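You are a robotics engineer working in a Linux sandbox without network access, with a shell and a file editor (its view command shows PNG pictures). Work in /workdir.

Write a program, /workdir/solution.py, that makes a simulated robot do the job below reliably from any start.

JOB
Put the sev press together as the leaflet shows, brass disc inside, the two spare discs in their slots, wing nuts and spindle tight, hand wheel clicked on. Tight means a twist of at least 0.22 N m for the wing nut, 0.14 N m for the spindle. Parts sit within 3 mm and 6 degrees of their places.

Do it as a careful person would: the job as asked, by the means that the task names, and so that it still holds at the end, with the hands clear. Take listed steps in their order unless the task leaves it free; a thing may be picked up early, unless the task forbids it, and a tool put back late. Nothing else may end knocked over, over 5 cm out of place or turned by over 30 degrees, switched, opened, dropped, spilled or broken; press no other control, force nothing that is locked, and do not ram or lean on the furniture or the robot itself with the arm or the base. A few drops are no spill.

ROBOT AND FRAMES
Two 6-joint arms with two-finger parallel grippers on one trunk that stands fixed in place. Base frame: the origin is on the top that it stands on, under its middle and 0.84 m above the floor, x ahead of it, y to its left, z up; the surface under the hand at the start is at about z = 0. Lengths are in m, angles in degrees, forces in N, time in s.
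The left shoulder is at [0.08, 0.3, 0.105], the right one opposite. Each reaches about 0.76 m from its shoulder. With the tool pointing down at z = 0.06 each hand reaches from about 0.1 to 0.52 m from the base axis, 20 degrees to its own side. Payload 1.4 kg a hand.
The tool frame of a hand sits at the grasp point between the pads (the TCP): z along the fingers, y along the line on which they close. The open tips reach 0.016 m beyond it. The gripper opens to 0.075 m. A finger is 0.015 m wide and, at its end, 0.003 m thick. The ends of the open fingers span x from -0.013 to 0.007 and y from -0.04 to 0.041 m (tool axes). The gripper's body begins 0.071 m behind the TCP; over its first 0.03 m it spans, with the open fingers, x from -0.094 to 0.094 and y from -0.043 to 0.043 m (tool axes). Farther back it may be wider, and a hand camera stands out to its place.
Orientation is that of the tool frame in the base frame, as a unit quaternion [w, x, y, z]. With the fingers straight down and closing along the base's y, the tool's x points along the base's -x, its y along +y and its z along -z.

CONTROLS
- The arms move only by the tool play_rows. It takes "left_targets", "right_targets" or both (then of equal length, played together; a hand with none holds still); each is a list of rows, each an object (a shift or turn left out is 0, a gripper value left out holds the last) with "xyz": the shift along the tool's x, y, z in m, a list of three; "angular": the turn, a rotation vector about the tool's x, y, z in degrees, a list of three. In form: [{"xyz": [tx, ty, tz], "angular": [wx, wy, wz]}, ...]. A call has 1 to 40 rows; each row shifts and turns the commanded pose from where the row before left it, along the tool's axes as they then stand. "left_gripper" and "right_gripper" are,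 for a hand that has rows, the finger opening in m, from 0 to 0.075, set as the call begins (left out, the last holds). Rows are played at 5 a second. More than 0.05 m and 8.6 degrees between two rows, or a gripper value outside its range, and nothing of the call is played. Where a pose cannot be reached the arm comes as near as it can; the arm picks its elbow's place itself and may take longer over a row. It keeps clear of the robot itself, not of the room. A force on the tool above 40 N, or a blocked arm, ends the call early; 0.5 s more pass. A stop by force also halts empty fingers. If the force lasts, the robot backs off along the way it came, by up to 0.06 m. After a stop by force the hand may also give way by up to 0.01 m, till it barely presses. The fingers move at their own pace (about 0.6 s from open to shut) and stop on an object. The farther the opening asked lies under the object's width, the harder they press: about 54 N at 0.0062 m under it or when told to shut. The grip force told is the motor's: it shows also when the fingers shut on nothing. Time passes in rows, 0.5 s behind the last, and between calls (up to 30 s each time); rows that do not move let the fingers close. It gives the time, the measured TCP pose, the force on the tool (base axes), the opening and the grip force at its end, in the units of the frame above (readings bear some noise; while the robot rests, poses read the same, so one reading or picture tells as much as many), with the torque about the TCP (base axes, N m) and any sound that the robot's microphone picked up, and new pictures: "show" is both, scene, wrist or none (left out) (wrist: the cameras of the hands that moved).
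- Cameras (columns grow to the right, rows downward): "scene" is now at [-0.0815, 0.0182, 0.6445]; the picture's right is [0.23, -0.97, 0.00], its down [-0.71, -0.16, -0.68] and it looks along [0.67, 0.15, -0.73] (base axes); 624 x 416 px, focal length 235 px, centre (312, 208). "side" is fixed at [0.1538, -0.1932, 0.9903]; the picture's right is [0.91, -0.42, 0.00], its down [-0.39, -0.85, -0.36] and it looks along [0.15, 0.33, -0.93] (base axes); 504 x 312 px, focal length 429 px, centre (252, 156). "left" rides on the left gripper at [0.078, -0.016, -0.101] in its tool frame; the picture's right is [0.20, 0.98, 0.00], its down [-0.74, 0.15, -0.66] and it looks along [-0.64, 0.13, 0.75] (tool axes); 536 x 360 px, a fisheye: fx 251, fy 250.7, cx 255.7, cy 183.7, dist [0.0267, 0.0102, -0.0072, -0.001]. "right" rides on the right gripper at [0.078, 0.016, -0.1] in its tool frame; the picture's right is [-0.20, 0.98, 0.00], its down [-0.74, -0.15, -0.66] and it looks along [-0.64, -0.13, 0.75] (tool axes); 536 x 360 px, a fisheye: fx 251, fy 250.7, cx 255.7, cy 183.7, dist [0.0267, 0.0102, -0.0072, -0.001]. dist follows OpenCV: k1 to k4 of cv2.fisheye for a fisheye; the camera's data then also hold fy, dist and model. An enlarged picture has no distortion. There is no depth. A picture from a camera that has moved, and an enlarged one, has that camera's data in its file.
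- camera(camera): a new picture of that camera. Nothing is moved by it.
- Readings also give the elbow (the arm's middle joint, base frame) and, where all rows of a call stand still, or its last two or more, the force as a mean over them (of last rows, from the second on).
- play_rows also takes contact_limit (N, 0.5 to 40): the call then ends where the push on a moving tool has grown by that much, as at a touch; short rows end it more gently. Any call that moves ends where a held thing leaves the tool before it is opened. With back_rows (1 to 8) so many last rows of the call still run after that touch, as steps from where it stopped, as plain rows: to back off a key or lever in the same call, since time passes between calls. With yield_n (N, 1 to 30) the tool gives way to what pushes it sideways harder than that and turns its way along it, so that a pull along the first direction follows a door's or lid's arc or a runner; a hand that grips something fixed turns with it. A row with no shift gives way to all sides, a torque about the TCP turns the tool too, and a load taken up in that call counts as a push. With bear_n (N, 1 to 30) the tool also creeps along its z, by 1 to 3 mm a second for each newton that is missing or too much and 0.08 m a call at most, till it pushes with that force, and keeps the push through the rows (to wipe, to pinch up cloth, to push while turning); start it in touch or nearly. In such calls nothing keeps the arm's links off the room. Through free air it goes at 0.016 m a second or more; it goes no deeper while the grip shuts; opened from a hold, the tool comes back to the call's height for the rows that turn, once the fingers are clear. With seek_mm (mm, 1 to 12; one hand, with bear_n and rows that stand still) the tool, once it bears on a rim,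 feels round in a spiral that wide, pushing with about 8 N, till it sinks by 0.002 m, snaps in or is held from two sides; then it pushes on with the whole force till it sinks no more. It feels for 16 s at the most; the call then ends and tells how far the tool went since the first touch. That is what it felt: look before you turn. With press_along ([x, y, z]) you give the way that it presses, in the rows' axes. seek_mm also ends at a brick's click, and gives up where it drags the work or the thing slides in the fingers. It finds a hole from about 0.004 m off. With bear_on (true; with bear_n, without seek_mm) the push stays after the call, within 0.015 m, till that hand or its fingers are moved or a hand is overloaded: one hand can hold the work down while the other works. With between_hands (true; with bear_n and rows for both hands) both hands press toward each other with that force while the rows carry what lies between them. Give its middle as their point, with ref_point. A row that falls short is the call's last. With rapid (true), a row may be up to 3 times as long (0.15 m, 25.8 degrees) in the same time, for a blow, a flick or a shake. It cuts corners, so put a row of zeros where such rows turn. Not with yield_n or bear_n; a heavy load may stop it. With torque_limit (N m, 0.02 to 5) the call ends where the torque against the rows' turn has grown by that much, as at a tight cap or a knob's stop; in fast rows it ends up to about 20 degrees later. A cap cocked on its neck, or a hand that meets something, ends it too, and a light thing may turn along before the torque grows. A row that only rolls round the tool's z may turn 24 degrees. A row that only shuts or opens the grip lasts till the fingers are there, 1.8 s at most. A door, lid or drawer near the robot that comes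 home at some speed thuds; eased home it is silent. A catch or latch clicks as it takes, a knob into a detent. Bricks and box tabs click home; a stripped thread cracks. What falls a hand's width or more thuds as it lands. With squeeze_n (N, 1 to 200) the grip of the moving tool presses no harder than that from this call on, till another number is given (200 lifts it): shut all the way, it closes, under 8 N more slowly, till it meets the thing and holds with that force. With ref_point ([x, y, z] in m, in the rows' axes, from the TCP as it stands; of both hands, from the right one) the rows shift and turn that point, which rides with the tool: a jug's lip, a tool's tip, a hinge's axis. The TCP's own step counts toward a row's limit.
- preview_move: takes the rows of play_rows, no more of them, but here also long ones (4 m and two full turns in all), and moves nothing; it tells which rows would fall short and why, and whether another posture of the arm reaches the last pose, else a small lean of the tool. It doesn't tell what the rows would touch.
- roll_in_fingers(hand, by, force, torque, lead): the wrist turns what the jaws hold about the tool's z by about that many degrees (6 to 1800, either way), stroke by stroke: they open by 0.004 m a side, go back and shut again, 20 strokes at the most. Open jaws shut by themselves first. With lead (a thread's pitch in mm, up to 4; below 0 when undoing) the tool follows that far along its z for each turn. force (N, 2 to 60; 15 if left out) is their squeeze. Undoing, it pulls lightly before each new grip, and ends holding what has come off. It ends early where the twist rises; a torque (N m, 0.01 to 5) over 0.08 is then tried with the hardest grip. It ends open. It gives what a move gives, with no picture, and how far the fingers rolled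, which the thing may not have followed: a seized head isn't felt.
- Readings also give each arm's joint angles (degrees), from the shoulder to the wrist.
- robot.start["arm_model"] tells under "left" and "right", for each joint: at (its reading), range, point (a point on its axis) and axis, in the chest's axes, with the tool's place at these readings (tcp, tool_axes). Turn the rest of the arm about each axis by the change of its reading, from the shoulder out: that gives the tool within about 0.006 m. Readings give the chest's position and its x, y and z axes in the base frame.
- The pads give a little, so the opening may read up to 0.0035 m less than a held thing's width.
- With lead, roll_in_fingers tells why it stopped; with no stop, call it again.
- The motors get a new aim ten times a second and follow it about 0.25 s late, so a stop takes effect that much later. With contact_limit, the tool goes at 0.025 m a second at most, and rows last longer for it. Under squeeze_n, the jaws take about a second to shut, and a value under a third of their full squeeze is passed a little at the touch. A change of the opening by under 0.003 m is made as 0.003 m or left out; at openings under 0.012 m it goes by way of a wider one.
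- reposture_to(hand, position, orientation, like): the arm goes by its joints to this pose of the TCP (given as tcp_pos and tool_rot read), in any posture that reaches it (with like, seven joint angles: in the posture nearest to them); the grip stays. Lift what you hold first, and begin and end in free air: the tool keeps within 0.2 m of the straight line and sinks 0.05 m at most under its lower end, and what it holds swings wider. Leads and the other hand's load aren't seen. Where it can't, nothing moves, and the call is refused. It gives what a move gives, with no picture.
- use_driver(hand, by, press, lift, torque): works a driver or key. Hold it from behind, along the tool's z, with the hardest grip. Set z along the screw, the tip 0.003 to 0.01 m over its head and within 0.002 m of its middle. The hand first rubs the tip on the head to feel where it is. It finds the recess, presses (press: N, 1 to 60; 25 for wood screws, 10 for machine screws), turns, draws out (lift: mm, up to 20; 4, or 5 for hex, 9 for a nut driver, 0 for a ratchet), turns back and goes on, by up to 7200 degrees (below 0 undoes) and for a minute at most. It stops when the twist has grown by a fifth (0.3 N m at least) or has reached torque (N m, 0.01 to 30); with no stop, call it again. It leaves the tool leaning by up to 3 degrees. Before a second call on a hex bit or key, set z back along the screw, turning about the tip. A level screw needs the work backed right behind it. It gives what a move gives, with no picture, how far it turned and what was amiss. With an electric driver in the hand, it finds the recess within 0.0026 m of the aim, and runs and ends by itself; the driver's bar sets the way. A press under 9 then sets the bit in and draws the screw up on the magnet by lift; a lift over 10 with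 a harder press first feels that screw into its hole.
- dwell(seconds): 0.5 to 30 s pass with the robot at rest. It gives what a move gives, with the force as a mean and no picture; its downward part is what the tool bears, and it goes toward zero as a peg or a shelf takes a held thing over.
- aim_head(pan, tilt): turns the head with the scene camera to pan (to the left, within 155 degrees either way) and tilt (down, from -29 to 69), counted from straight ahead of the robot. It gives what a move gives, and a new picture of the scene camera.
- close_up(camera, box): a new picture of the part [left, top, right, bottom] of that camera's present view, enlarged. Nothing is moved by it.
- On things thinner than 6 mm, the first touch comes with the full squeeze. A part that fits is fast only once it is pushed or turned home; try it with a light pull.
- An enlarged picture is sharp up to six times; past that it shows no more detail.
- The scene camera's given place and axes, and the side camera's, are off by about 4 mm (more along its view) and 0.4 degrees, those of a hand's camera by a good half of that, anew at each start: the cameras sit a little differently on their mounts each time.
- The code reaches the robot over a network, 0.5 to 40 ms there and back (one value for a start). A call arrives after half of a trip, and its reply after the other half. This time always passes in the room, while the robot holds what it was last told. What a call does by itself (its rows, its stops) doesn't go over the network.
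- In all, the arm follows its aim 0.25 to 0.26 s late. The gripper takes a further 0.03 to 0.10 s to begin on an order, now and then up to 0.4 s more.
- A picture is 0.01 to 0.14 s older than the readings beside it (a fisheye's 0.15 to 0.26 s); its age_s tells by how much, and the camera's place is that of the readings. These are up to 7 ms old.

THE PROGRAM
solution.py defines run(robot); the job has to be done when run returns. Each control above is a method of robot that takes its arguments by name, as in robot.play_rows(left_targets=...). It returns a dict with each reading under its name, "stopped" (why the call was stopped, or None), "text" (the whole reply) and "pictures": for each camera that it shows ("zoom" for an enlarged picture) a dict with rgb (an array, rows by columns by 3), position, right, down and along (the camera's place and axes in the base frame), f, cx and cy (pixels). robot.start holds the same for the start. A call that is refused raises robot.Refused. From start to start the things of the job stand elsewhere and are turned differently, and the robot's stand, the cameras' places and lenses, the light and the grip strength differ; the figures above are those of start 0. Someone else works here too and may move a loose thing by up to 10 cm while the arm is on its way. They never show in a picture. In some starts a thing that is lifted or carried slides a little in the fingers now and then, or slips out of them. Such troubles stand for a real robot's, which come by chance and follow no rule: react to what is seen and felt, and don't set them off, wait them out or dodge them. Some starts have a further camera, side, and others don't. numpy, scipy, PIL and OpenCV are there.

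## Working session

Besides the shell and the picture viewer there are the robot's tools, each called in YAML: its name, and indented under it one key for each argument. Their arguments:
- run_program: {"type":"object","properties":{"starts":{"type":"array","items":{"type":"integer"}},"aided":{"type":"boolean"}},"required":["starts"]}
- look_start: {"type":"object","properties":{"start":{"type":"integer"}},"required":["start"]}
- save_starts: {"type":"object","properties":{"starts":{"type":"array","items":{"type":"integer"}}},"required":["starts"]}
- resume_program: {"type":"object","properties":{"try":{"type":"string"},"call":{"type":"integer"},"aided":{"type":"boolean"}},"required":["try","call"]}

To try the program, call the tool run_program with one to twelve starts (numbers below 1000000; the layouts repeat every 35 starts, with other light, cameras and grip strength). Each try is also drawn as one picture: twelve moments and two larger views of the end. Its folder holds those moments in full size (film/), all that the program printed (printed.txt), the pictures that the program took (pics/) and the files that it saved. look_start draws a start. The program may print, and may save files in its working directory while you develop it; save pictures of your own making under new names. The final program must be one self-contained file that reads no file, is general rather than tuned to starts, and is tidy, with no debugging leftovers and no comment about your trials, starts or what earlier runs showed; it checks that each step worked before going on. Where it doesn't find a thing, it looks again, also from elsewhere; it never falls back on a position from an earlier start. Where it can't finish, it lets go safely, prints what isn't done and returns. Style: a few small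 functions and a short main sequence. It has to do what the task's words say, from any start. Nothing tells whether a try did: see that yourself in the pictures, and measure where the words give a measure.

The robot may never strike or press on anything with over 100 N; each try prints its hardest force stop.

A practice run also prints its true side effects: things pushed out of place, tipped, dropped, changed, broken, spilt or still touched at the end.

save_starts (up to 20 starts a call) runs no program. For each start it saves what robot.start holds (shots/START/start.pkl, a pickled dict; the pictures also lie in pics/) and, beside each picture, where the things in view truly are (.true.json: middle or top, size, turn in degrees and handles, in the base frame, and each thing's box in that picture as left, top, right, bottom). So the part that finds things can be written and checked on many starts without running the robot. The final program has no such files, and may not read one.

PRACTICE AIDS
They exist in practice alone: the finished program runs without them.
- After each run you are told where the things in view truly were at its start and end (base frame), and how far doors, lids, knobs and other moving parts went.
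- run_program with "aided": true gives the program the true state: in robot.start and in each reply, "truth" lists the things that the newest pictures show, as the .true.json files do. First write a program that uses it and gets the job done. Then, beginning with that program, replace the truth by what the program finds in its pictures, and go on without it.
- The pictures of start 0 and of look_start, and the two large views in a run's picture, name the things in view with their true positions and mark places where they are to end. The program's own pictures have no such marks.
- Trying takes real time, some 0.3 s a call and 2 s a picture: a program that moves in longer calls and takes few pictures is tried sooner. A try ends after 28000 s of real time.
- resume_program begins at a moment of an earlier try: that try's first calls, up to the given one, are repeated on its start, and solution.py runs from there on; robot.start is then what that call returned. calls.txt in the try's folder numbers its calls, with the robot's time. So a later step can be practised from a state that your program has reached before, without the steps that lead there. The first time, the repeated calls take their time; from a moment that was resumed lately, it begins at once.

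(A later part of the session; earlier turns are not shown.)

```bash
cd /workdir; ls; wc -l *.py
```

```text
__pycache__
ba.py
col.py
core.py
dbg.py
dev.py
fing.py
geo.py
hand.py
kin.py
mont.py
pics
runs
shots
showlog.py
skills.py
solution.py
start0
t1.py
t10.py
t11.py
t2.py
t3.py
t4.py
t5.py
t6.py
t7.py
t8.py
t9.py
tmp
vis.py
   55 ba.py
   61 col.py
  438 core.py
   57 dbg.py
   40 dev.py
   42 fing.py
   57 geo.py
  247 hand.py
   31 kin.py
   15 mont.py
    8 showlog.py
  152 skills.py
   11 solution.py
   12 t1.py
   15 t10.py
    8 t11.py
   16 t2.py
    9 t3.py
    7 t4.py
   18 t5.py
   13 t6.py
   17 t7.py
    7 t8.py
    7 t9.py
  114 vis.py
 1457 total
```

```bash
cd /workdir; cat core.py
```

```text
"""Puts the sev press together with the left arm, guided by its hand camera.

Lengths are in mm and angles in degrees. Every part has a model of its edges.
One Kalman filter fits these models to the pictures; it tracks the parts
together with the errors of the joint readings and of the camera's mount.
"""
import cv2
import numpy as np
from numpy.linalg import inv, norm
from scipy.spatial import ConvexHull


class Trouble(Exception):
    """A step did not work."""


# ---------------------------------------------------------------- geometry

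def frame(xyz=(0, 0, 0), turn=(0, 0, 0)):
    pose = np.eye(4)
    pose[:3, :3] = cv2.Rodrigues(np.radians(np.array(turn, float)))[0]
    pose[:3, 3] = xyz
    return pose


def turn_of(pose):
    rot = pose[:3, :3]
    axis = np.array([rot[2, 1] - rot[1, 2], rot[0, 2] - rot[2, 0], rot[1, 0] - rot[0, 1]])
    return np.degrees(np.arctan2(norm(axis), np.trace(rot) - 1)) * axis / (norm(axis) + 1e-15)


def yaw_of(pose):
    return np.degrees(np.arctan2(pose[1, 0], pose[0, 0]))


def spin(yaw):
    return frame(turn=(0, 0, yaw))


def raised(pose, height):
    return frame((0, 0, height)) @ pose


def apply(pose, points):
    return np.asarray(points) @ pose[:3, :3].T + pose[:3, 3]


def adjoint(pose):
    """Maps a small motion in a pose's own axes to a motion of the room."""
    rot = pose[:3, :3]
    return np.block([[rot, np.radians(np.cross(pose[:3, 3], rot.T).T)], [np.zeros((3, 3)), rot]])


def between(start, goal, step, angle=8.0):
    """Evenly spaced poses after start, up to goal."""
    shift, turn = goal[:3, 3] - start[:3, 3], turn_of(inv(start) @ goal)
    count = int(max(1, np.ceil(norm(shift) / step), np.ceil(norm(turn) / angle)))
    return [frame(shift * k / count) @ start @ frame(turn=turn * k / count) for k in range(1, count + 1)]


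def circle(radius, x=0, y=0, corners=32):
    angles = np.arange(corners) * 2 * np.pi / corners
    return np.c_[x + radius * np.cos(angles), y + radius * np.sin(angles)]


def rect(x0, x1, y0, y1):
    return np.array([[x1, y1], [x0, y1], [x0, y0], [x1, y0]], float)


def at_height(outline, z):
    return np.c_[outline, np.full(len(outline), z)]


def planes_of(points):
    return np.unique(ConvexHull(points).equations.round(6), axis=0)


class Solid:
    """A convex prism with holes. Edges: t top, b bottom, s sides, h rims of holes."""

    def __init__(self, outline, z0, z1, holes=(), top=None, pose=np.eye(4), edges='tbsh'):
        self.low = apply(pose, at_height(outline, z0))
        self.high = apply(pose, at_height(outline if top is None else top, z1))
        self.corners = np.r_[self.low, self.high]
        self.centre = self.corners.mean(0)
        self.radius = norm(self.corners - self.centre, axis=1).max()
        self.planes = planes_of(self.corners)
        self.holes = [planes_of(apply(pose, np.r_[at_height(h, z0 - 1), at_height(h, z1 + 1)])) for h in holes]
        rims = [apply(pose, at_height(h, z1)) for h in holes]
        self.loops = [self.high] * ('t' in edges) + [self.low] * ('b' in edges) + rims * ('h' in edges)
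        self.sides = 's' in edges

    def segments(self, eye):
        found = [np.stack([loop, np.roll(loop, -1, 0)], 1) for loop in self.loops]
        normal = np.cross(np.roll(self.low, -1, 0) - self.low, self.high - self.low)
        normal /= norm(normal, axis=1)[:, None]
        facing = ((eye - self.low) * normal).sum(1) > 0
        shown = (facing != np.roll(facing, 1)) | ((normal * np.roll(normal, 1, 0)).sum(1) < 0.5)
        return np.concatenate(found + [np.stack([self.low, self.high], 1)[shown & self.sides]])

    def hides(self, points, eye):
        length = norm(eye - points, axis=1)
        ray = (eye - points) / length[:, None]
        near = norm(np.cross(ray, self.centre - eye), axis=1) < self.radius

        def crossing(planes):
            slope = ray[near] @ planes[:, :3].T
            slope[np.abs(slope) < 1e-9] = 1e-9
            t = -(points[near] @ planes[:, :3].T + planes[:, 3]) / slope
            return np.where(slope < 0, t, 0).max(1).clip(0), np.minimum(np.where(slope > 0, t, 1e9).min(1), length[near])

        enter, leave = crossing(self.planes)
        depth = leave - enter
        for a, b in map(crossing, self.holes):
            depth = depth - (np.minimum(leave, b) - np.maximum(enter, a)).clip(0)
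        near[near] = depth > 0.3
        return near


class Wire:
    """A line of edges that hides nothing."""

    def __init__(self, points):
        self.corners = np.array(points, float)

    def segments(self, eye):
        return np.stack([self.corners[:-1], self.corners[1:]], 1)

    def hides(self, points, eye):
        return np.zeros(len(points), bool)


# ------------------------------------------------------- shapes of the kit

def tube(radius, z0, z1, bore=0, y=0, corners=32, **options):
    return Solid(circle(radius, 0, y, corners), z0, z1, [circle(bore, 0, y)] if bore else [], **options)


def lozenge(half_width, half_end):
    points = np.concatenate([circle(12, s * (half_width - 12), 0, 24) for s in (1, -1)]
                            + [circle(5, s * (half_end - 5), t * 71, 16) for s in (1, -1) for t in (1, -1)])
    return points[ConvexHull(points).vertices]


def gripper_shape(width):
    cuts = [(14.5, -5, 2.5), (-1, -18, 5), (-13, -29, 7.2), (-48, -58, 22), (-62, -75, 28)]
    solids = [Solid(rect(-94, 6, -43, 43), -92, -68, edges=''), Solid(circle(31, -44, 0, 12), -200, -92, edges='')]
    for side in (1, -1):
        layers = [rect(far, 7.3, *sorted([side * width / 2, side * (width / 2 + thick)])) for _, far, thick in cuts]
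        solids += [Solid(layers[k + 1], cuts[k + 1][0], cuts[k][0], top=layers[k], edges='') for k in range(4)]
        solids.append(Solid(rect(-94, 22, *sorted([side * width / 2, side * (width / 2 + 28)])), -72, -62, edges=''))
    return solids


def finger_outline(width):
    line = np.array([(-46.13, 1.93, -31.82), (-18.29, 0, -0.87), (-4.72, 0, 15.03), (6.95, -0.28, 14.19),
                     (6.99, 2.52, 14.1), (7.35, 7.11, -12.99), (7.1, 20.78, -45.02)])
    return [Wire((line + (0, width / 2, 0)) * (1, side, 1)) for side in (1, -1)]


POST_Y = 62
UPRIGHT = frame(turn=(90, 0, 0))
WING = np.array([(6, 3), (17.1, 10.7), (17.1, 18.2), (15.1, 20.2), (10.7, 20.2), (6, 10.5)])
SHAPES = {
    'mat': [Solid(rect(-165, 154.4, -109.8, 337.2), 0, 6.3, edges='t')],
    'base': [Solid(rect(-64.9, 49.1, -84.7, 84.7), 8.5, 20.1), tube(33.5, 20, 22.1, 31.5, edges='th')]
    + [tube(5.41, 20, 154.1, y=y, edges='ts') for y in (POST_Y, -POST_Y)]
    + [tube(2.96, 154.1, 175.6, y=y, edges='ts') for y in (POST_Y, -POST_Y)]
    + [Solid(rect(-52.1, -44, y - 26.3, y + 26.3), 20, 35, [rect(-50, -46, y - 24.1, y + 24.1)]) for y in (32, -32)],
    'bowl': [Solid(circle(29), 0, 26.3, top=circle(36.1), edges='ts')],
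    'disc': [tube(25.5, -1.5, 1.5, pose=raised(UPRIGHT, 25.5))],
    'spacer': [tube(9.83, 0, 50, 6.19)],
    'cradle': [Solid(lozenge(30.5, 14), 0, 5.6, [circle(20.5), circle(6.26, 0, POST_Y), circle(6.26, 0, -POST_Y)]),
               tube(29.74, 5.6, 18.5, 26.38)],
    'brass disc': [tube(25.5, 0, 3)],
    'ring': [tube(25.5, 0, 4, 21.5)],
    'barrel': [tube(25.5, 0, 69, 22.32)],
    'piston': [tube(21, 0, 14.2), tube(6.98, 14.2, 54)],
    'bridge': [Solid(lozenge(27.8, 13.8), 0, 7.6, [circle(3.74, 0, POST_Y), circle(3.74, 0, -POST_Y)]),
               tube(12.89, 7.6, 17.4, 6.68)],
    'nut': [tube(7.21, 0, 10.5, 3.47)] + [Solid(WING, -1.6, 1.6, pose=spin(a) @ UPRIGHT) for a in (0, 180)],
    'spindle': [tube(6, 0, 29.3, edges=''), tube(13.84, 29.3, 47.3, corners=12), tube(4.9, 47.3, 59.5)],
    'wheel': [Solid(circle(1, corners=48) * (22.5 + 1.1 * np.cos(np.arange(48) * np.pi / 3))[:, None], 9.5, 21.2,
                    edges='ts'), tube(10, 0, 9.5, edges='')],
}


# ---------------------------------------------------------------- pictures

class Picture:
    def __init__(self, data):
        self.data, self.focal = data, data['f']
        rgb = data['rgb'].astype(np.float32)
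        self.image = cv2.GaussianBlur(rgb * (100 / rgb.mean()), (0, 0), 0.7)
        self.size = np.array(rgb.shape[1::-1])
        u, _, vt = np.linalg.svd(np.array([data['right'], data['down'], data['along']]).T)
        self.pose = frame(np.array(data['position']) * 1000)
        self.pose[:3, :3] = u @ vt

    def project(self, points):
        """Pixels of points that are given in the camera's axes."""
        data, flat, depth = self.data, points[..., :2], points[..., 2]
        if data.get('model') == 'fisheye':
            radius = norm(flat, axis=-1) + 1e-9
            angle = np.arctan2(radius, depth)
            scale = angle * np.polyval([*data['dist'][::-1], 1], angle ** 2) / radius
        else:
            scale = 1 / np.maximum(depth, 1)
        return flat * scale[..., None] * (self.focal, data.get('fy', self.focal)) + (data['cx'], data['cy'])

    def shows(self, points):
        pixels = self.project(points)
        inside = ((pixels > 4) & (pixels < self.size - 5)).all(-1)
        return inside & (points[..., 2] > 0.5 * norm(points, axis=-1))

    def normals(self, points, tangents):
        along = self.project(points + 0.1 * tangents) - self.project(points)
        return np.c_[-along[:, 1], along[:, 0]] / (norm(along, axis=1)[:, None] + 1e-12)

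    def nearest_edges(self, pixels, normals, reach):
        """How far along each normal an edge lies, and how clear that edge is (0 to 1)."""
        steps = np.arange(-int(2 * reach) - 3, int(2 * reach) + 4)
        line = pixels[:, None] + steps[:, None] * normals[:, None] - 0.5
        aside = normals[:, None, ::-1] * (-1.5, 1.5)
        profile = sum(cv2.remap(self.image, (line + k * aside).astype(np.float32), None, cv2.INTER_LINEAR,
                                borderMode=cv2.BORDER_REPLICATE) for k in (-1, 0, 1)) / 3
        slope = norm(profile[:, 2:] - profile[:, :-2], axis=2) / 2
        a, b, c, steps = slope[:, :-2], slope[:, 1:-1], slope[:, 2:], steps[2:-2]
        merit = np.where((b >= a) & (b > c), np.sqrt(b), 0) * np.exp(-0.5 * (steps / reach) ** 2)
        best = np.arange(len(pixels)), merit.argmax(1)
        a, b, c = a[best], b[best], c[best]
        offset = steps[best[1]] + np.clip(0.5 * (a - c) / np.minimum(a - 2 * b + c, -1e-6), -0.5, 0.5)
        return offset, np.clip((b - 2) / 8, 0, 1) * (merit[best] > 0)

    def agreement(self, placings, normals):
        """For each placing of a model's edge points: how well the picture's edges run with them."""
        if 'grain' not in vars(self):
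            soft = cv2.GaussianBlur(self.image, (0, 0), 1.2)
            slope = (cv2.Sobel(soft, -1, 1, 0) + 1j * cv2.Sobel(soft, -1, 0, 1)) / 8
            self.grain = np.pad((slope ** 2).sum(2) / ((np.abs(slope) ** 2).sum(2) + 10), 1)
        pixels = (self.project(placings) + 1).clip(0, self.size + 1).astype(int)
        return (self.grain[pixels[..., 1], pixels[..., 0]] * (normals @ (1, -1j)) ** 2).real.mean(-1)


def edge_points(picture, shape, pose, gap=4):
    """Points and tangents, in the shape's axes, of its edges as seen with it at pose in the camera's axes."""
    ends = np.concatenate([solid.segments(inv(pose)[:3, 3]) for solid in shape])
    run = ends[:, 1] - ends[:, 0]
    length = norm(run, axis=1)
    share = length * picture.focal / norm(apply(pose, ends.mean(1)), axis=1) / gap
    total = np.r_[0, np.cumsum(share)]
    marks = np.arange(0.5, total[-1])
    k = np.searchsorted(total, marks) - 1
    points = ends[k, 0] + ((marks - total[k]) / share[k])[:, None] * run[k]
    shown = picture.shows(apply(pose, points))
    return points[shown], (run[k] / length[k, None])[shown]


def unhidden(points, bodies):
    """Which points (camera's axes) none of the bodies hides."""
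    free = np.ones(len(points), bool)
    for shape, pose in bodies:
        local, eye = apply(inv(pose), points), inv(pose)[:3, 3]
        for solid in shape:
            free &= ~solid.hides(local, eye)
    return free


# --------------------------------------------------------------------- arm

class Kinematics:
    def __init__(self, start):
        model, joints = start['arm_model']['left'], [0, 1, 3, 4, 5, 6]
        chest = np.array(start['chest position'])
        self.home, self.range = np.array(model['at'])[joints], np.array(model['range'])[joints]
        self.points = (np.array(model['point'])[joints] + chest) * 1000
        self.axes = np.array([axis / norm(axis) for axis in np.array(model['axis'])[joints]])
        u, _, vt = np.linalg.svd(np.array(model['tool_axes']).T)
        self.tool = frame((np.array(model['tcp']) + chest) * 1000)
        self.tool[:3, :3] = u @ vt

    def forward(self, angles):
        """The tool's pose, the room motion per degree of each joint, and the joints' places."""
        pose, points, axes = np.eye(4), [], []
        for point, axis, angle in zip(self.points, self.axes, angles - self.home):
            points.append(apply(pose, point))
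            axes.append(pose[:3, :3] @ axis)
            joint = frame(turn=axis * angle)
            joint[:3, 3] = point - joint[:3, :3] @ point
            pose = pose @ joint
        return pose @ self.tool, np.c_[np.radians(np.cross(points, axes)), axes].T, np.array(points)

    def inverse(self, goal, angles=None):
        """Joint angles for a pose, or None."""
        angles = self.home if angles is None else angles
        for _ in range(40):
            pose, motions, _ = self.forward(angles)
            miss = inv(pose) @ goal
            miss = np.r_[miss[:3, 3], turn_of(miss)]
            if np.abs(miss).max() < 1e-3:
                return angles
            step = np.linalg.lstsq(inv(adjoint(pose)) @ motions, miss, rcond=1e-4)[0]
            angles = angles + step * min(1, 20 / np.abs(step).max())
        return None


def read_pose(reply):
    w, *axis = reply['left_tool_rot']
    turn = np.degrees(2 * np.arctan2(norm(axis), w)) * np.array(axis) / norm(axis)
    return frame(np.array(reply['left_tcp_pos']) * 1000, turn)


# ------------------------------------------------------------------- scene

class Scene:
    """Poses of everything, each in the axes of its parent, with their joint uncertainty."""

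    def __init__(self, kinematics, names):
        self.kinematics = kinematics
        self.slots = {name: slice(6 * k, 6 * k + 6) for k, name in enumerate(['joints', 'tool', 'camera', 'fingers', *names])}
        self.cov = 1e-4 * np.eye(6 * len(self.slots))
        self.shape, self.parent, self.local = {}, {}, {}
        self.angles, self.offsets = kinematics.home, np.zeros(6)
        self.doubt('joints', (0.7, 1, 1.5, 2.5, 2.5, 2.5))
        self.put('tool', 'joints', np.eye(4), (0.3,) * 6)
        self.put('fingers', 'tool', np.eye(4), (0.01,) * 6)

    def doubt(self, name, sigma, axes=np.eye(4)):
        """Adds to the uncertainty of one entry, along axes that ride with it."""
        spread = adjoint(axes) * sigma
        self.cov[self.slots[name], self.slots[name]] += spread @ spread.T

    def put(self, name, parent, local, sigma, axes=np.eye(4)):
        self.parent[name], self.local[name] = parent, local
        self.cov[self.slots[name]], self.cov[:, self.slots[name]] = 0, 0
        self.doubt(name, sigma, axes)

    def chain(self, name):
        """A pose in the room, and how it moves with each entry of the state."""
        if name in (None, 'joints'):
            pose, moves = np.eye(4), np.zeros((6, len(self.cov)))
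            if name:
                pose, moves[:, :6], _ = self.kinematics.forward(self.angles + self.offsets)
            return pose, moves
        pose, moves = self.chain(self.parent[name])
        pose = pose @ self.local[name]
        moves[:, self.slots[name]] = adjoint(pose)
        return pose, moves

    def pose(self, name):
        return self.chain(name)[0]

    def shift(self, step):
        self.offsets = self.offsets + step[:6]
        for name in self.local:
            self.local[name] = self.local[name] @ frame(*step[self.slots[name]].reshape(2, 3))

    def visible_edges(self, picture, names, gap=4):
        """Per body: the points and tangents of the edges that should show."""
        view = inv(self.pose('camera'))
        poses = {name: view @ self.pose(name) for name in self.shape}
        found = {name: edge_points(picture, self.shape[name], poses[name], gap) for name in names}
        points = np.concatenate([apply(poses[name], found[name][0]) for name in names])
        free = unhidden(points, [(self.shape[name], poses[name]) for name in self.shape])
        free = np.split(free, np.cumsum([len(found[name][0]) for name in names]))
        return {name: (found[name][0][ok], found[name][1][ok]) for name, ok in zip(names, free) if ok.sum() > 5}

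    def measure(self, picture, edges, reach):
        """Per body: the misses of its edge points, their clarity, spread and dependence on the state."""
        camera, camera_moves = self.chain('camera')
        for name, (points, tangents) in edges.items():
            pose, moves = self.chain(name)
            relative = inv(camera) @ pose
            seen = apply(relative, points)
            pixels, normals = picture.project(seen), picture.normals(seen, tangents @ relative[:3, :3].T)
            miss, clear = picture.nearest_edges(pixels, normals, reach)
            slope = np.stack([((picture.project(seen + e) - pixels) * normals).sum(1) for e in np.eye(3) / 100], 1) * 100
            rows = np.c_[slope, np.radians(np.cross(seen, slope))]
            spread = np.hypot(0.6, 0.15 * norm(slope, axis=1))
            yield name, miss, clear, spread, rows @ adjoint(inv(camera)) @ (moves - camera_moves)

    def update(self, pictures, names, reaches):
        """Fits the bodies' edges to pictures from one viewpoint. Returns how well each one fits (0 to 1)."""
        prior, total = inv(self.cov), np.zeros(len(self.cov))
        for count, reach in enumerate(reaches):
            if count % 3 == 0:
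                edges = [self.visible_edges(picture, names) for picture in pictures]
            found = [(*body, reach * np.sqrt(picture.focal / 250)) for picture, seen in zip(pictures, edges)
                     for body in self.measure(picture, seen, reach * np.sqrt(picture.focal / 250))]
            if not found:
                return {}
            owner, width = (np.concatenate([[body[k]] * len(body[1]) for body in found]) for k in (0, 5))
            miss, clear, spread, rows = (np.concatenate([body[k] for body in found]) for k in (1, 2, 3, 4))
            step = np.zeros(len(total))
            for narrow in (1, 0.6, 0.4, 0.4):
                weight = clear / (1 + ((miss - rows @ step) / (narrow * width)) ** 2) ** 2 / (6 * spread ** 2)
                information = (rows.T * weight) @ rows + prior
                step = np.linalg.solve(information, (rows.T * weight) @ miss - prior @ total)
            self.shift(step)
            total += step
        self.cov = inv(information)
        self.cov = (self.cov + self.cov.T) / 2
        fits = clear * np.exp(-0.5 * ((miss - rows @ step) / (1.3 * spread)) ** 2)
        return {str(name): fits[owner == name].mean() for name in set(owner)}

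    def aim_camera(self, picture, names, span):
        """Finds the camera's direction roughly, within span degrees."""
        camera, moves = self.chain('camera')
        edges = [(inv(camera) @ self.pose(name), *seen) for name, seen in self.visible_edges(picture, names, 8).items()]
        points = np.concatenate([apply(pose, points) for pose, points, _ in edges])
        normals = picture.normals(points, np.concatenate([tangents @ pose[:3, :3].T for pose, _, tangents in edges]))
        steps = np.arange(-span, span + 0.1, 0.7)
        turns = np.stack(np.meshgrid(steps, steps, steps[::2]), -1).reshape(-1, 3)
        scores = [picture.agreement(points - np.cross(np.radians(some)[:, None], points), normals)
                  for some in np.array_split(turns, 20)]
        rows = camera[:3, :3].T @ moves[3:]
        gain = self.cov @ rows.T @ inv(rows @ self.cov @ rows.T + 0.5 * np.eye(3))
        self.shift(gain @ turns[np.concatenate(scores).argmax()])


def search(picture, camera, shape, centre, span, yaws=(0,), step=2.0):
    """The best fit of an upright shape within span of a pose, as (score, pose)."""
    tile = min(span, 10 * step)
    tiles = np.arange(-np.ceil(span / tile / 2 - 0.5), np.ceil(span / tile / 2 - 0.5) + 1) * 2 * tile
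    grid = np.mgrid[-tile:tile + 0.1:step, -tile:tile + 0.1:step, :1].reshape(3, -1).T
    best = (-1, centre)
    for pose in (frame((x, y, 0)) @ centre @ spin(yaw) for x in tiles for y in tiles for yaw in yaws):
        seen = inv(camera) @ pose
        points, tangents = edge_points(picture, shape, seen, 3)
        free = np.flatnonzero(unhidden(apply(seen, points), [(shape, seen)]))
        if len(free) > 12:
            free = free[::1 + len(free) // 150]
            points = apply(seen, points[free])
            normals = picture.normals(points, tangents[free] @ seen[:3, :3].T)
            scores = picture.agreement(points + (grid @ camera[:3, :3])[:, None], normals)
            if scores.max() > best[0]:
                best = (scores.max(), frame(grid[scores.argmax()]) @ pose)
    return best
```

```bash
cd /workdir; cat hand.py
```

```text
from core import *

# ----------------------------------------------------------------- the kit

DOWN = np.diag([-1.0, 1, -1, 1])
CAMERA_BODY = [Solid(rect(68, 108, -38, 2), -132, -92), Solid(rect(-15, 88, -20, 6), -142, -112)]
KEEP_OUT = [Solid(rect(-600, 600, 365, 700), 0, 900), Solid(rect(185, 600, -60, 400), 0, 230),
            Solid(rect(-200, 400, -500, -150), 0, 90)]

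# Each part's shape and its holder on the mat, where it is looked for first.
HOLDERS = {
    'bowl': ('bowl', -120.2, 295, 8), 'star disc': ('disc', 41.8, 135, 8), 'ribbon disc': ('disc', 41.8, 175, 8),
    'first spacer': ('spacer', -35.2, 245, 8), 'second spacer': ('spacer', -35.2, 300, 8),
    'cradle': ('cradle', 114.8, 235, 16), 'brass disc': ('brass disc', 36.8, 305, 16), 'ring': ('ring', 36.8, 235, 16),
    'barrel': ('barrel', -120.2, 195, 8), 'piston': ('piston', -127.2, 118, 8), 'bridge': ('bridge', 114.8, 5, 16),
    'first nut': ('nut', -127.2, -25, 8), 'second nut': ('nut', -127.2, -75, 8),
    'spindle': ('spindle', -35.2, 185, 9), 'wheel': ('wheel', -127.2, 42, 8)}
STANDING = (2, 2, 0.1, 0.1, 0.1, 2)


def tool_pose(point, yaw, lean, tilt=0):
    """The tool at a point, turned by yaw, with its fingers swung forward by lean and to the left by tilt."""
    return frame(point, (0, 0, yaw)) @ frame(turn=(tilt, 0, 0)) @ frame(turn=(0, -lean, 0)) @ DOWN


def cloud(shape):
    """Points all over the surface of a shape."""
    points = []
    for solid in shape:
        ticks = [np.linspace(a, b, 2 + int((b - a) / 5)) for a, b in zip(solid.corners.min(0), solid.corners.max(0))]
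        grid = np.stack(np.meshgrid(*ticks), -1).reshape(-1, 3)
        depth = (grid @ solid.planes[:, :3].T + solid.planes[:, 3]).max(1)
        points += [grid[(depth < 0.5) & (depth > -5)], solid.corners]
    return np.concatenate(points)


class Obstacles:
    """A map of heights with a margin round everything, against which poses of the hand are checked."""

    def __init__(self, scene, width, margin, without=()):
        self.kinematics, self.offsets = scene.kinematics, scene.offsets
        carried = [name for name in scene.shape if scene.parent[name] == 'tool' and name != 'fingers']
        self.points = np.concatenate([cloud(gripper_shape(width) + CAMERA_BODY)]
                                     + [apply(scene.local[name], cloud(scene.shape[name])) for name in carried])
        things = [apply(scene.pose(name), solid.corners) for name in scene.shape
                  if name not in ('fingers', 'mat', *carried, *without) for solid in scene.shape[name]]
        self.heights = np.zeros((700, 700), np.float32)
        self.draw(things)
        disc = cv2.getStructuringElement(cv2.MORPH_ELLIPSE, (margin // 2 * 2 + 1,) * 2)
        self.heights = np.maximum(cv2.dilate(self.heights, disc) + margin * (self.heights > 0), 8)
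        self.draw([apply(scene.pose('mat'), solid.corners) for solid in KEEP_OUT])

    def draw(self, things):
        for corners in things:
            layer = np.zeros_like(self.heights)
            outline = cv2.convexHull(np.rint(corners[:, 1::-1] / 2 + (300, 200)).astype(np.int32))
            cv2.fillConvexPoly(layer, outline, float(corners[:, 2].max()))
            self.heights = np.maximum(self.heights, layer)

    def clear(self, points):
        cells = np.rint(points[:, :2] / 2 + (200, 300)).astype(int).clip(0, 699)
        return (points[:, 2] > self.heights[cells[:, 0], cells[:, 1]]).all()

    def clear_for(self, pose):
        return self.clear(apply(pose, self.points))

    def reached(self, poses):
        """Whether the arm reaches all the poses, with its joints clear."""
        angles = None
        for pose in poses:
            angles = self.kinematics.inverse(pose, angles)
            if angles is None:
                return False
            low, high = self.kinematics.range.T + self.offsets
            joints = self.kinematics.forward(angles)[2][2:5]
            if (angles < low).any() or (angles > high).any() or not self.clear(joints + (0, 45, -40)):
                return False
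        return True


def detour(pose, chance):
    """A random pose above and behind a pose, partly turned toward an easy posture of the arm."""
    point = pose[:3, 3] + (chance.uniform(-80, 10), chance.uniform(-40, 20), 0)
    point[2] = chance.uniform(point[2], max(point[2], 270))
    easy = tool_pose(point, np.degrees(np.arctan2(point[1] - 300, point[0] - 60)), 35)
    return frame(point - pose[:3, 3]) @ pose @ frame(turn=turn_of(inv(pose) @ easy) * min(1, chance.uniform(0, 1.3)))


def chained(stops, step):
    return [pose for a, b in zip(stops, stops[1:]) if apart(a, b) > 0.01 for pose in between(a, b, step)]


def apart(a, b):
    return norm((a - b)[:3, 3]) + 2 * norm(turn_of(inv(a) @ b))


def route(scene, width, goal):
    """A short, free way from the tool's pose to the goal, as a list of stops. Only its ends may be tight."""
    start, chance = scene.pose('tool'), np.random.default_rng(0)
    ways = [[start, raised(start, a), raised(goal, b), goal] for a in (0, 40, 80, 120) for b in (0, 40, 80, 120)]
    ways += [[start, detour(start, chance), detour(goal, chance), goal] for _ in range(300)]
    ways.sort(key=lambda stops: sum(map(apart, stops, stops[1:])))
    for margin, end_margin in ((20, 5), (12, 3), (6, 0)):
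        wide, tight = Obstacles(scene, width, margin), Obstacles(scene, width, end_margin)
        for stops in ways:
            poses = chained(stops, 12)
            ends = [min(apart(pose, start), apart(pose, goal)) for pose in poses]
            if (all((wide if end > 70 else tight).clear_for(pose) for pose, end in zip(poses, ends) if end > 15)
                    and wide.reached([pose for pose, end in zip(poses, ends) if end > 15])):
                return stops[1:]
    raise Trouble('no free way')


class Hand:
    """The left arm with its camera. Poses are true poses in the room, as the scene knows them."""

    def __init__(self, robot):
        self.robot = robot
        self.scene = Scene(Kinematics(robot.start), ['mat', 'base', *HOLDERS])
        self.note(robot.start)
        mount = inv(self.reading) @ Picture(robot.start['pictures']['left']).pose
        self.scene.put('camera', 'tool', mount, (1.3, 1.3, 2.5, 0.25, 0.25, 0.25))

    def note(self, reply):
        """Takes in new readings; what was learnt about the old posture fades with the way moved."""
        scene = self.scene
        self.reply, self.reading, self.width = reply, read_pose(reply), reply['left_grip_width'] * 1000
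        self.aim = self.reading
        angles = scene.kinematics.inverse(self.reading, scene.angles)
        kept, slot = np.exp(-np.abs(angles - scene.angles).max() / 20), scene.slots['tool']
        scene.angles, scene.shape['fingers'] = angles, gripper_shape(self.width)
        scene.local['tool'] = frame(scene.local['tool'][:3, 3] * kept, turn_of(scene.local['tool']) * kept)
        scene.cov[slot] *= kept
        scene.cov[:, slot] *= kept
        scene.doubt('tool', np.array([0.5, 0.5, 0.5, 0.3, 0.3, 0.3]) * np.sqrt(1 - kept ** 2))

    @property
    def pose(self):
        return self.scene.pose('tool')

    def as_read(self, pose):
        """What the readings will tell when the tool truly is at this pose."""
        scene = self.scene
        angles = scene.kinematics.inverse(pose @ inv(scene.local['tool']), scene.angles)
        if angles is None:
            raise Trouble('out of reach')
        return scene.kinematics.forward(angles - scene.offsets)[0]

    def play(self, poses, width=None, rest=0, touching=False, **options):
        """One row to each pose, then rows of rest. Returns why it stopped early, or None.

        The arm is soft: in touch, its aim stays beyond where it has got to.
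        """
        read = [self.aim] + [self.as_read(pose) for pose in poses]
        steps = [inv(a) @ b for a, b in zip(read, read[1:])]
        rows = [{'xyz': list(step[:3, 3] / 1000), 'angular': list(turn_of(step))} for step in steps] + [{}] * rest
        if width is not None:
            options['left_gripper'] = float(np.clip(width, 0, 75)) / 1000
        for first in range(0, len(rows), 40):
            self.note(self.robot.play_rows(left_targets=rows[first:first + 40], **options))
            if self.reply['stopped']:
                return self.reply['stopped']
        if touching:
            self.aim = read[-1]

    def move(self, *stops, step=30, **options):
        return self.play(chained([self.pose @ inv(self.reading) @ self.aim, *stops], step), **options)

    def settle(self, goal, points, within=0.5, tries=10):
        """Nudges the tool in free air until the points (tool axes) are where they would be at the goal."""
        for _ in range(tries):
            miss = apply(goal, points) - apply(self.pose, points)
            turn = turn_of(inv(self.pose) @ goal)
            if norm(miss * (1, 1, 0.6), axis=1).max() < within and norm(turn) < 1.2:
                return True
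            steer = 0.7 if norm(turn) > 0.6 or len(points) > 1 else 0
            nudged = self.pose @ frame(np.mean(points, 0), steer * turn) @ frame(-np.mean(points, 0))
            self.move(frame(0.7 * miss.mean(0)) @ nudged)
        return False

    def travel(self, goal, width=None):
        stopped = self.move(*route(self.scene, max(self.width, width or 0), goal), width=width, rest=1)
        if stopped:
            raise Trouble(stopped)

    def pictures(self, *spots):
        """The hand camera's picture, and an enlarged one round each (point, radius)."""
        taken = [Picture(self.robot.camera(camera='left')['pictures']['left'])]
        for point, radius in spots:
            seen = apply(inv(self.scene.pose('camera')), point)
            half = np.clip(radius * taken[0].focal / norm(seen), 40, 150)
            centre = taken[0].project(seen).clip(half, taken[0].size - half)
            box = np.r_[centre - half, centre + half].astype(int).tolist()
            taken.append(Picture(self.robot.close_up(camera='left', box=box)['pictures']['zoom']))
        return taken

    def look(self, *spots, reaches=(4, 3, 2, 2, 1.5, 1.5)):
        """Takes pictures and brings the scene up to date. Returns how well each body fits."""
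        scene, self.seen = self.scene, self.pictures(*spots)
        names = [name for name in scene.shape if name != 'fingers']
        moves = scene.chain('camera')[1][3:]
        unsure = np.sqrt(np.linalg.eigvalsh(moves @ scene.cov @ moves.T).max())
        if unsure > 0.8:
            scene.aim_camera(self.seen[0], names, min(3 * unsure, 8))
            reaches = (8, 6, 5, *reaches)
        self.fits = scene.update(self.seen, names, reaches)
        return self.fits


def find_kit(hand):
    """Finds the mat and the base with the head camera, turning the head if they don't show."""
    scene, data = hand.scene, hand.robot.start['pictures']['scene']
    for pan in (15, 35, -5, None):
        picture = Picture(data)
        score, pose = search(picture, picture.pose, SHAPES['base'][:1] + SHAPES['mat'], frame((360, 120, 0)), 200,
                             np.arange(-21, 22, 3), 4)
        if score > 0.45:
            break
        if pan is None:
            raise Trouble('the press base is not in sight')
        data = hand.robot.aim_head(pan=pan, tilt=50)['pictures']['scene']
    scene.put('mat', None, pose, (10, 10, 0.5, 0.1, 0.1, 1.5))
    scene.put('base', 'mat', np.eye(4), STANDING)
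    scene.shape.update(mat=SHAPES['mat'], base=SHAPES['base'])
    for name, (kind, *place) in HOLDERS.items():
        scene.put(name, 'mat', frame(place), STANDING)
        scene.shape[name] = SHAPES[kind]


def gauge_camera(hand):
    """Learns how the camera sits on the hand from the outline of the open fingers."""
    scene = hand.scene
    shapes, scene.shape = scene.shape, {'fingers': finger_outline(hand.width)}
    fits = scene.update(hand.pictures((apply(hand.pose, (0, 0, 5)), 60)), ['fingers'], (10, 8, 6, 4, 3, 2, 1.5, 1.5))
    scene.shape = shapes
    return fits['fingers']


VIEWS = [((-70, 240, 165), 0, 3), ((-80, 130, 200), -35, 12), ((-90, 10, 150), -65, 8)]


def survey(hand):
    """Looks over the kit from several sides, which also gauges the arm."""
    hand.look()
    for point, yaw, lean in VIEWS:
        hand.travel(hand.scene.pose('mat') @ tool_pose(point, yaw, lean))
        hand.look()
```

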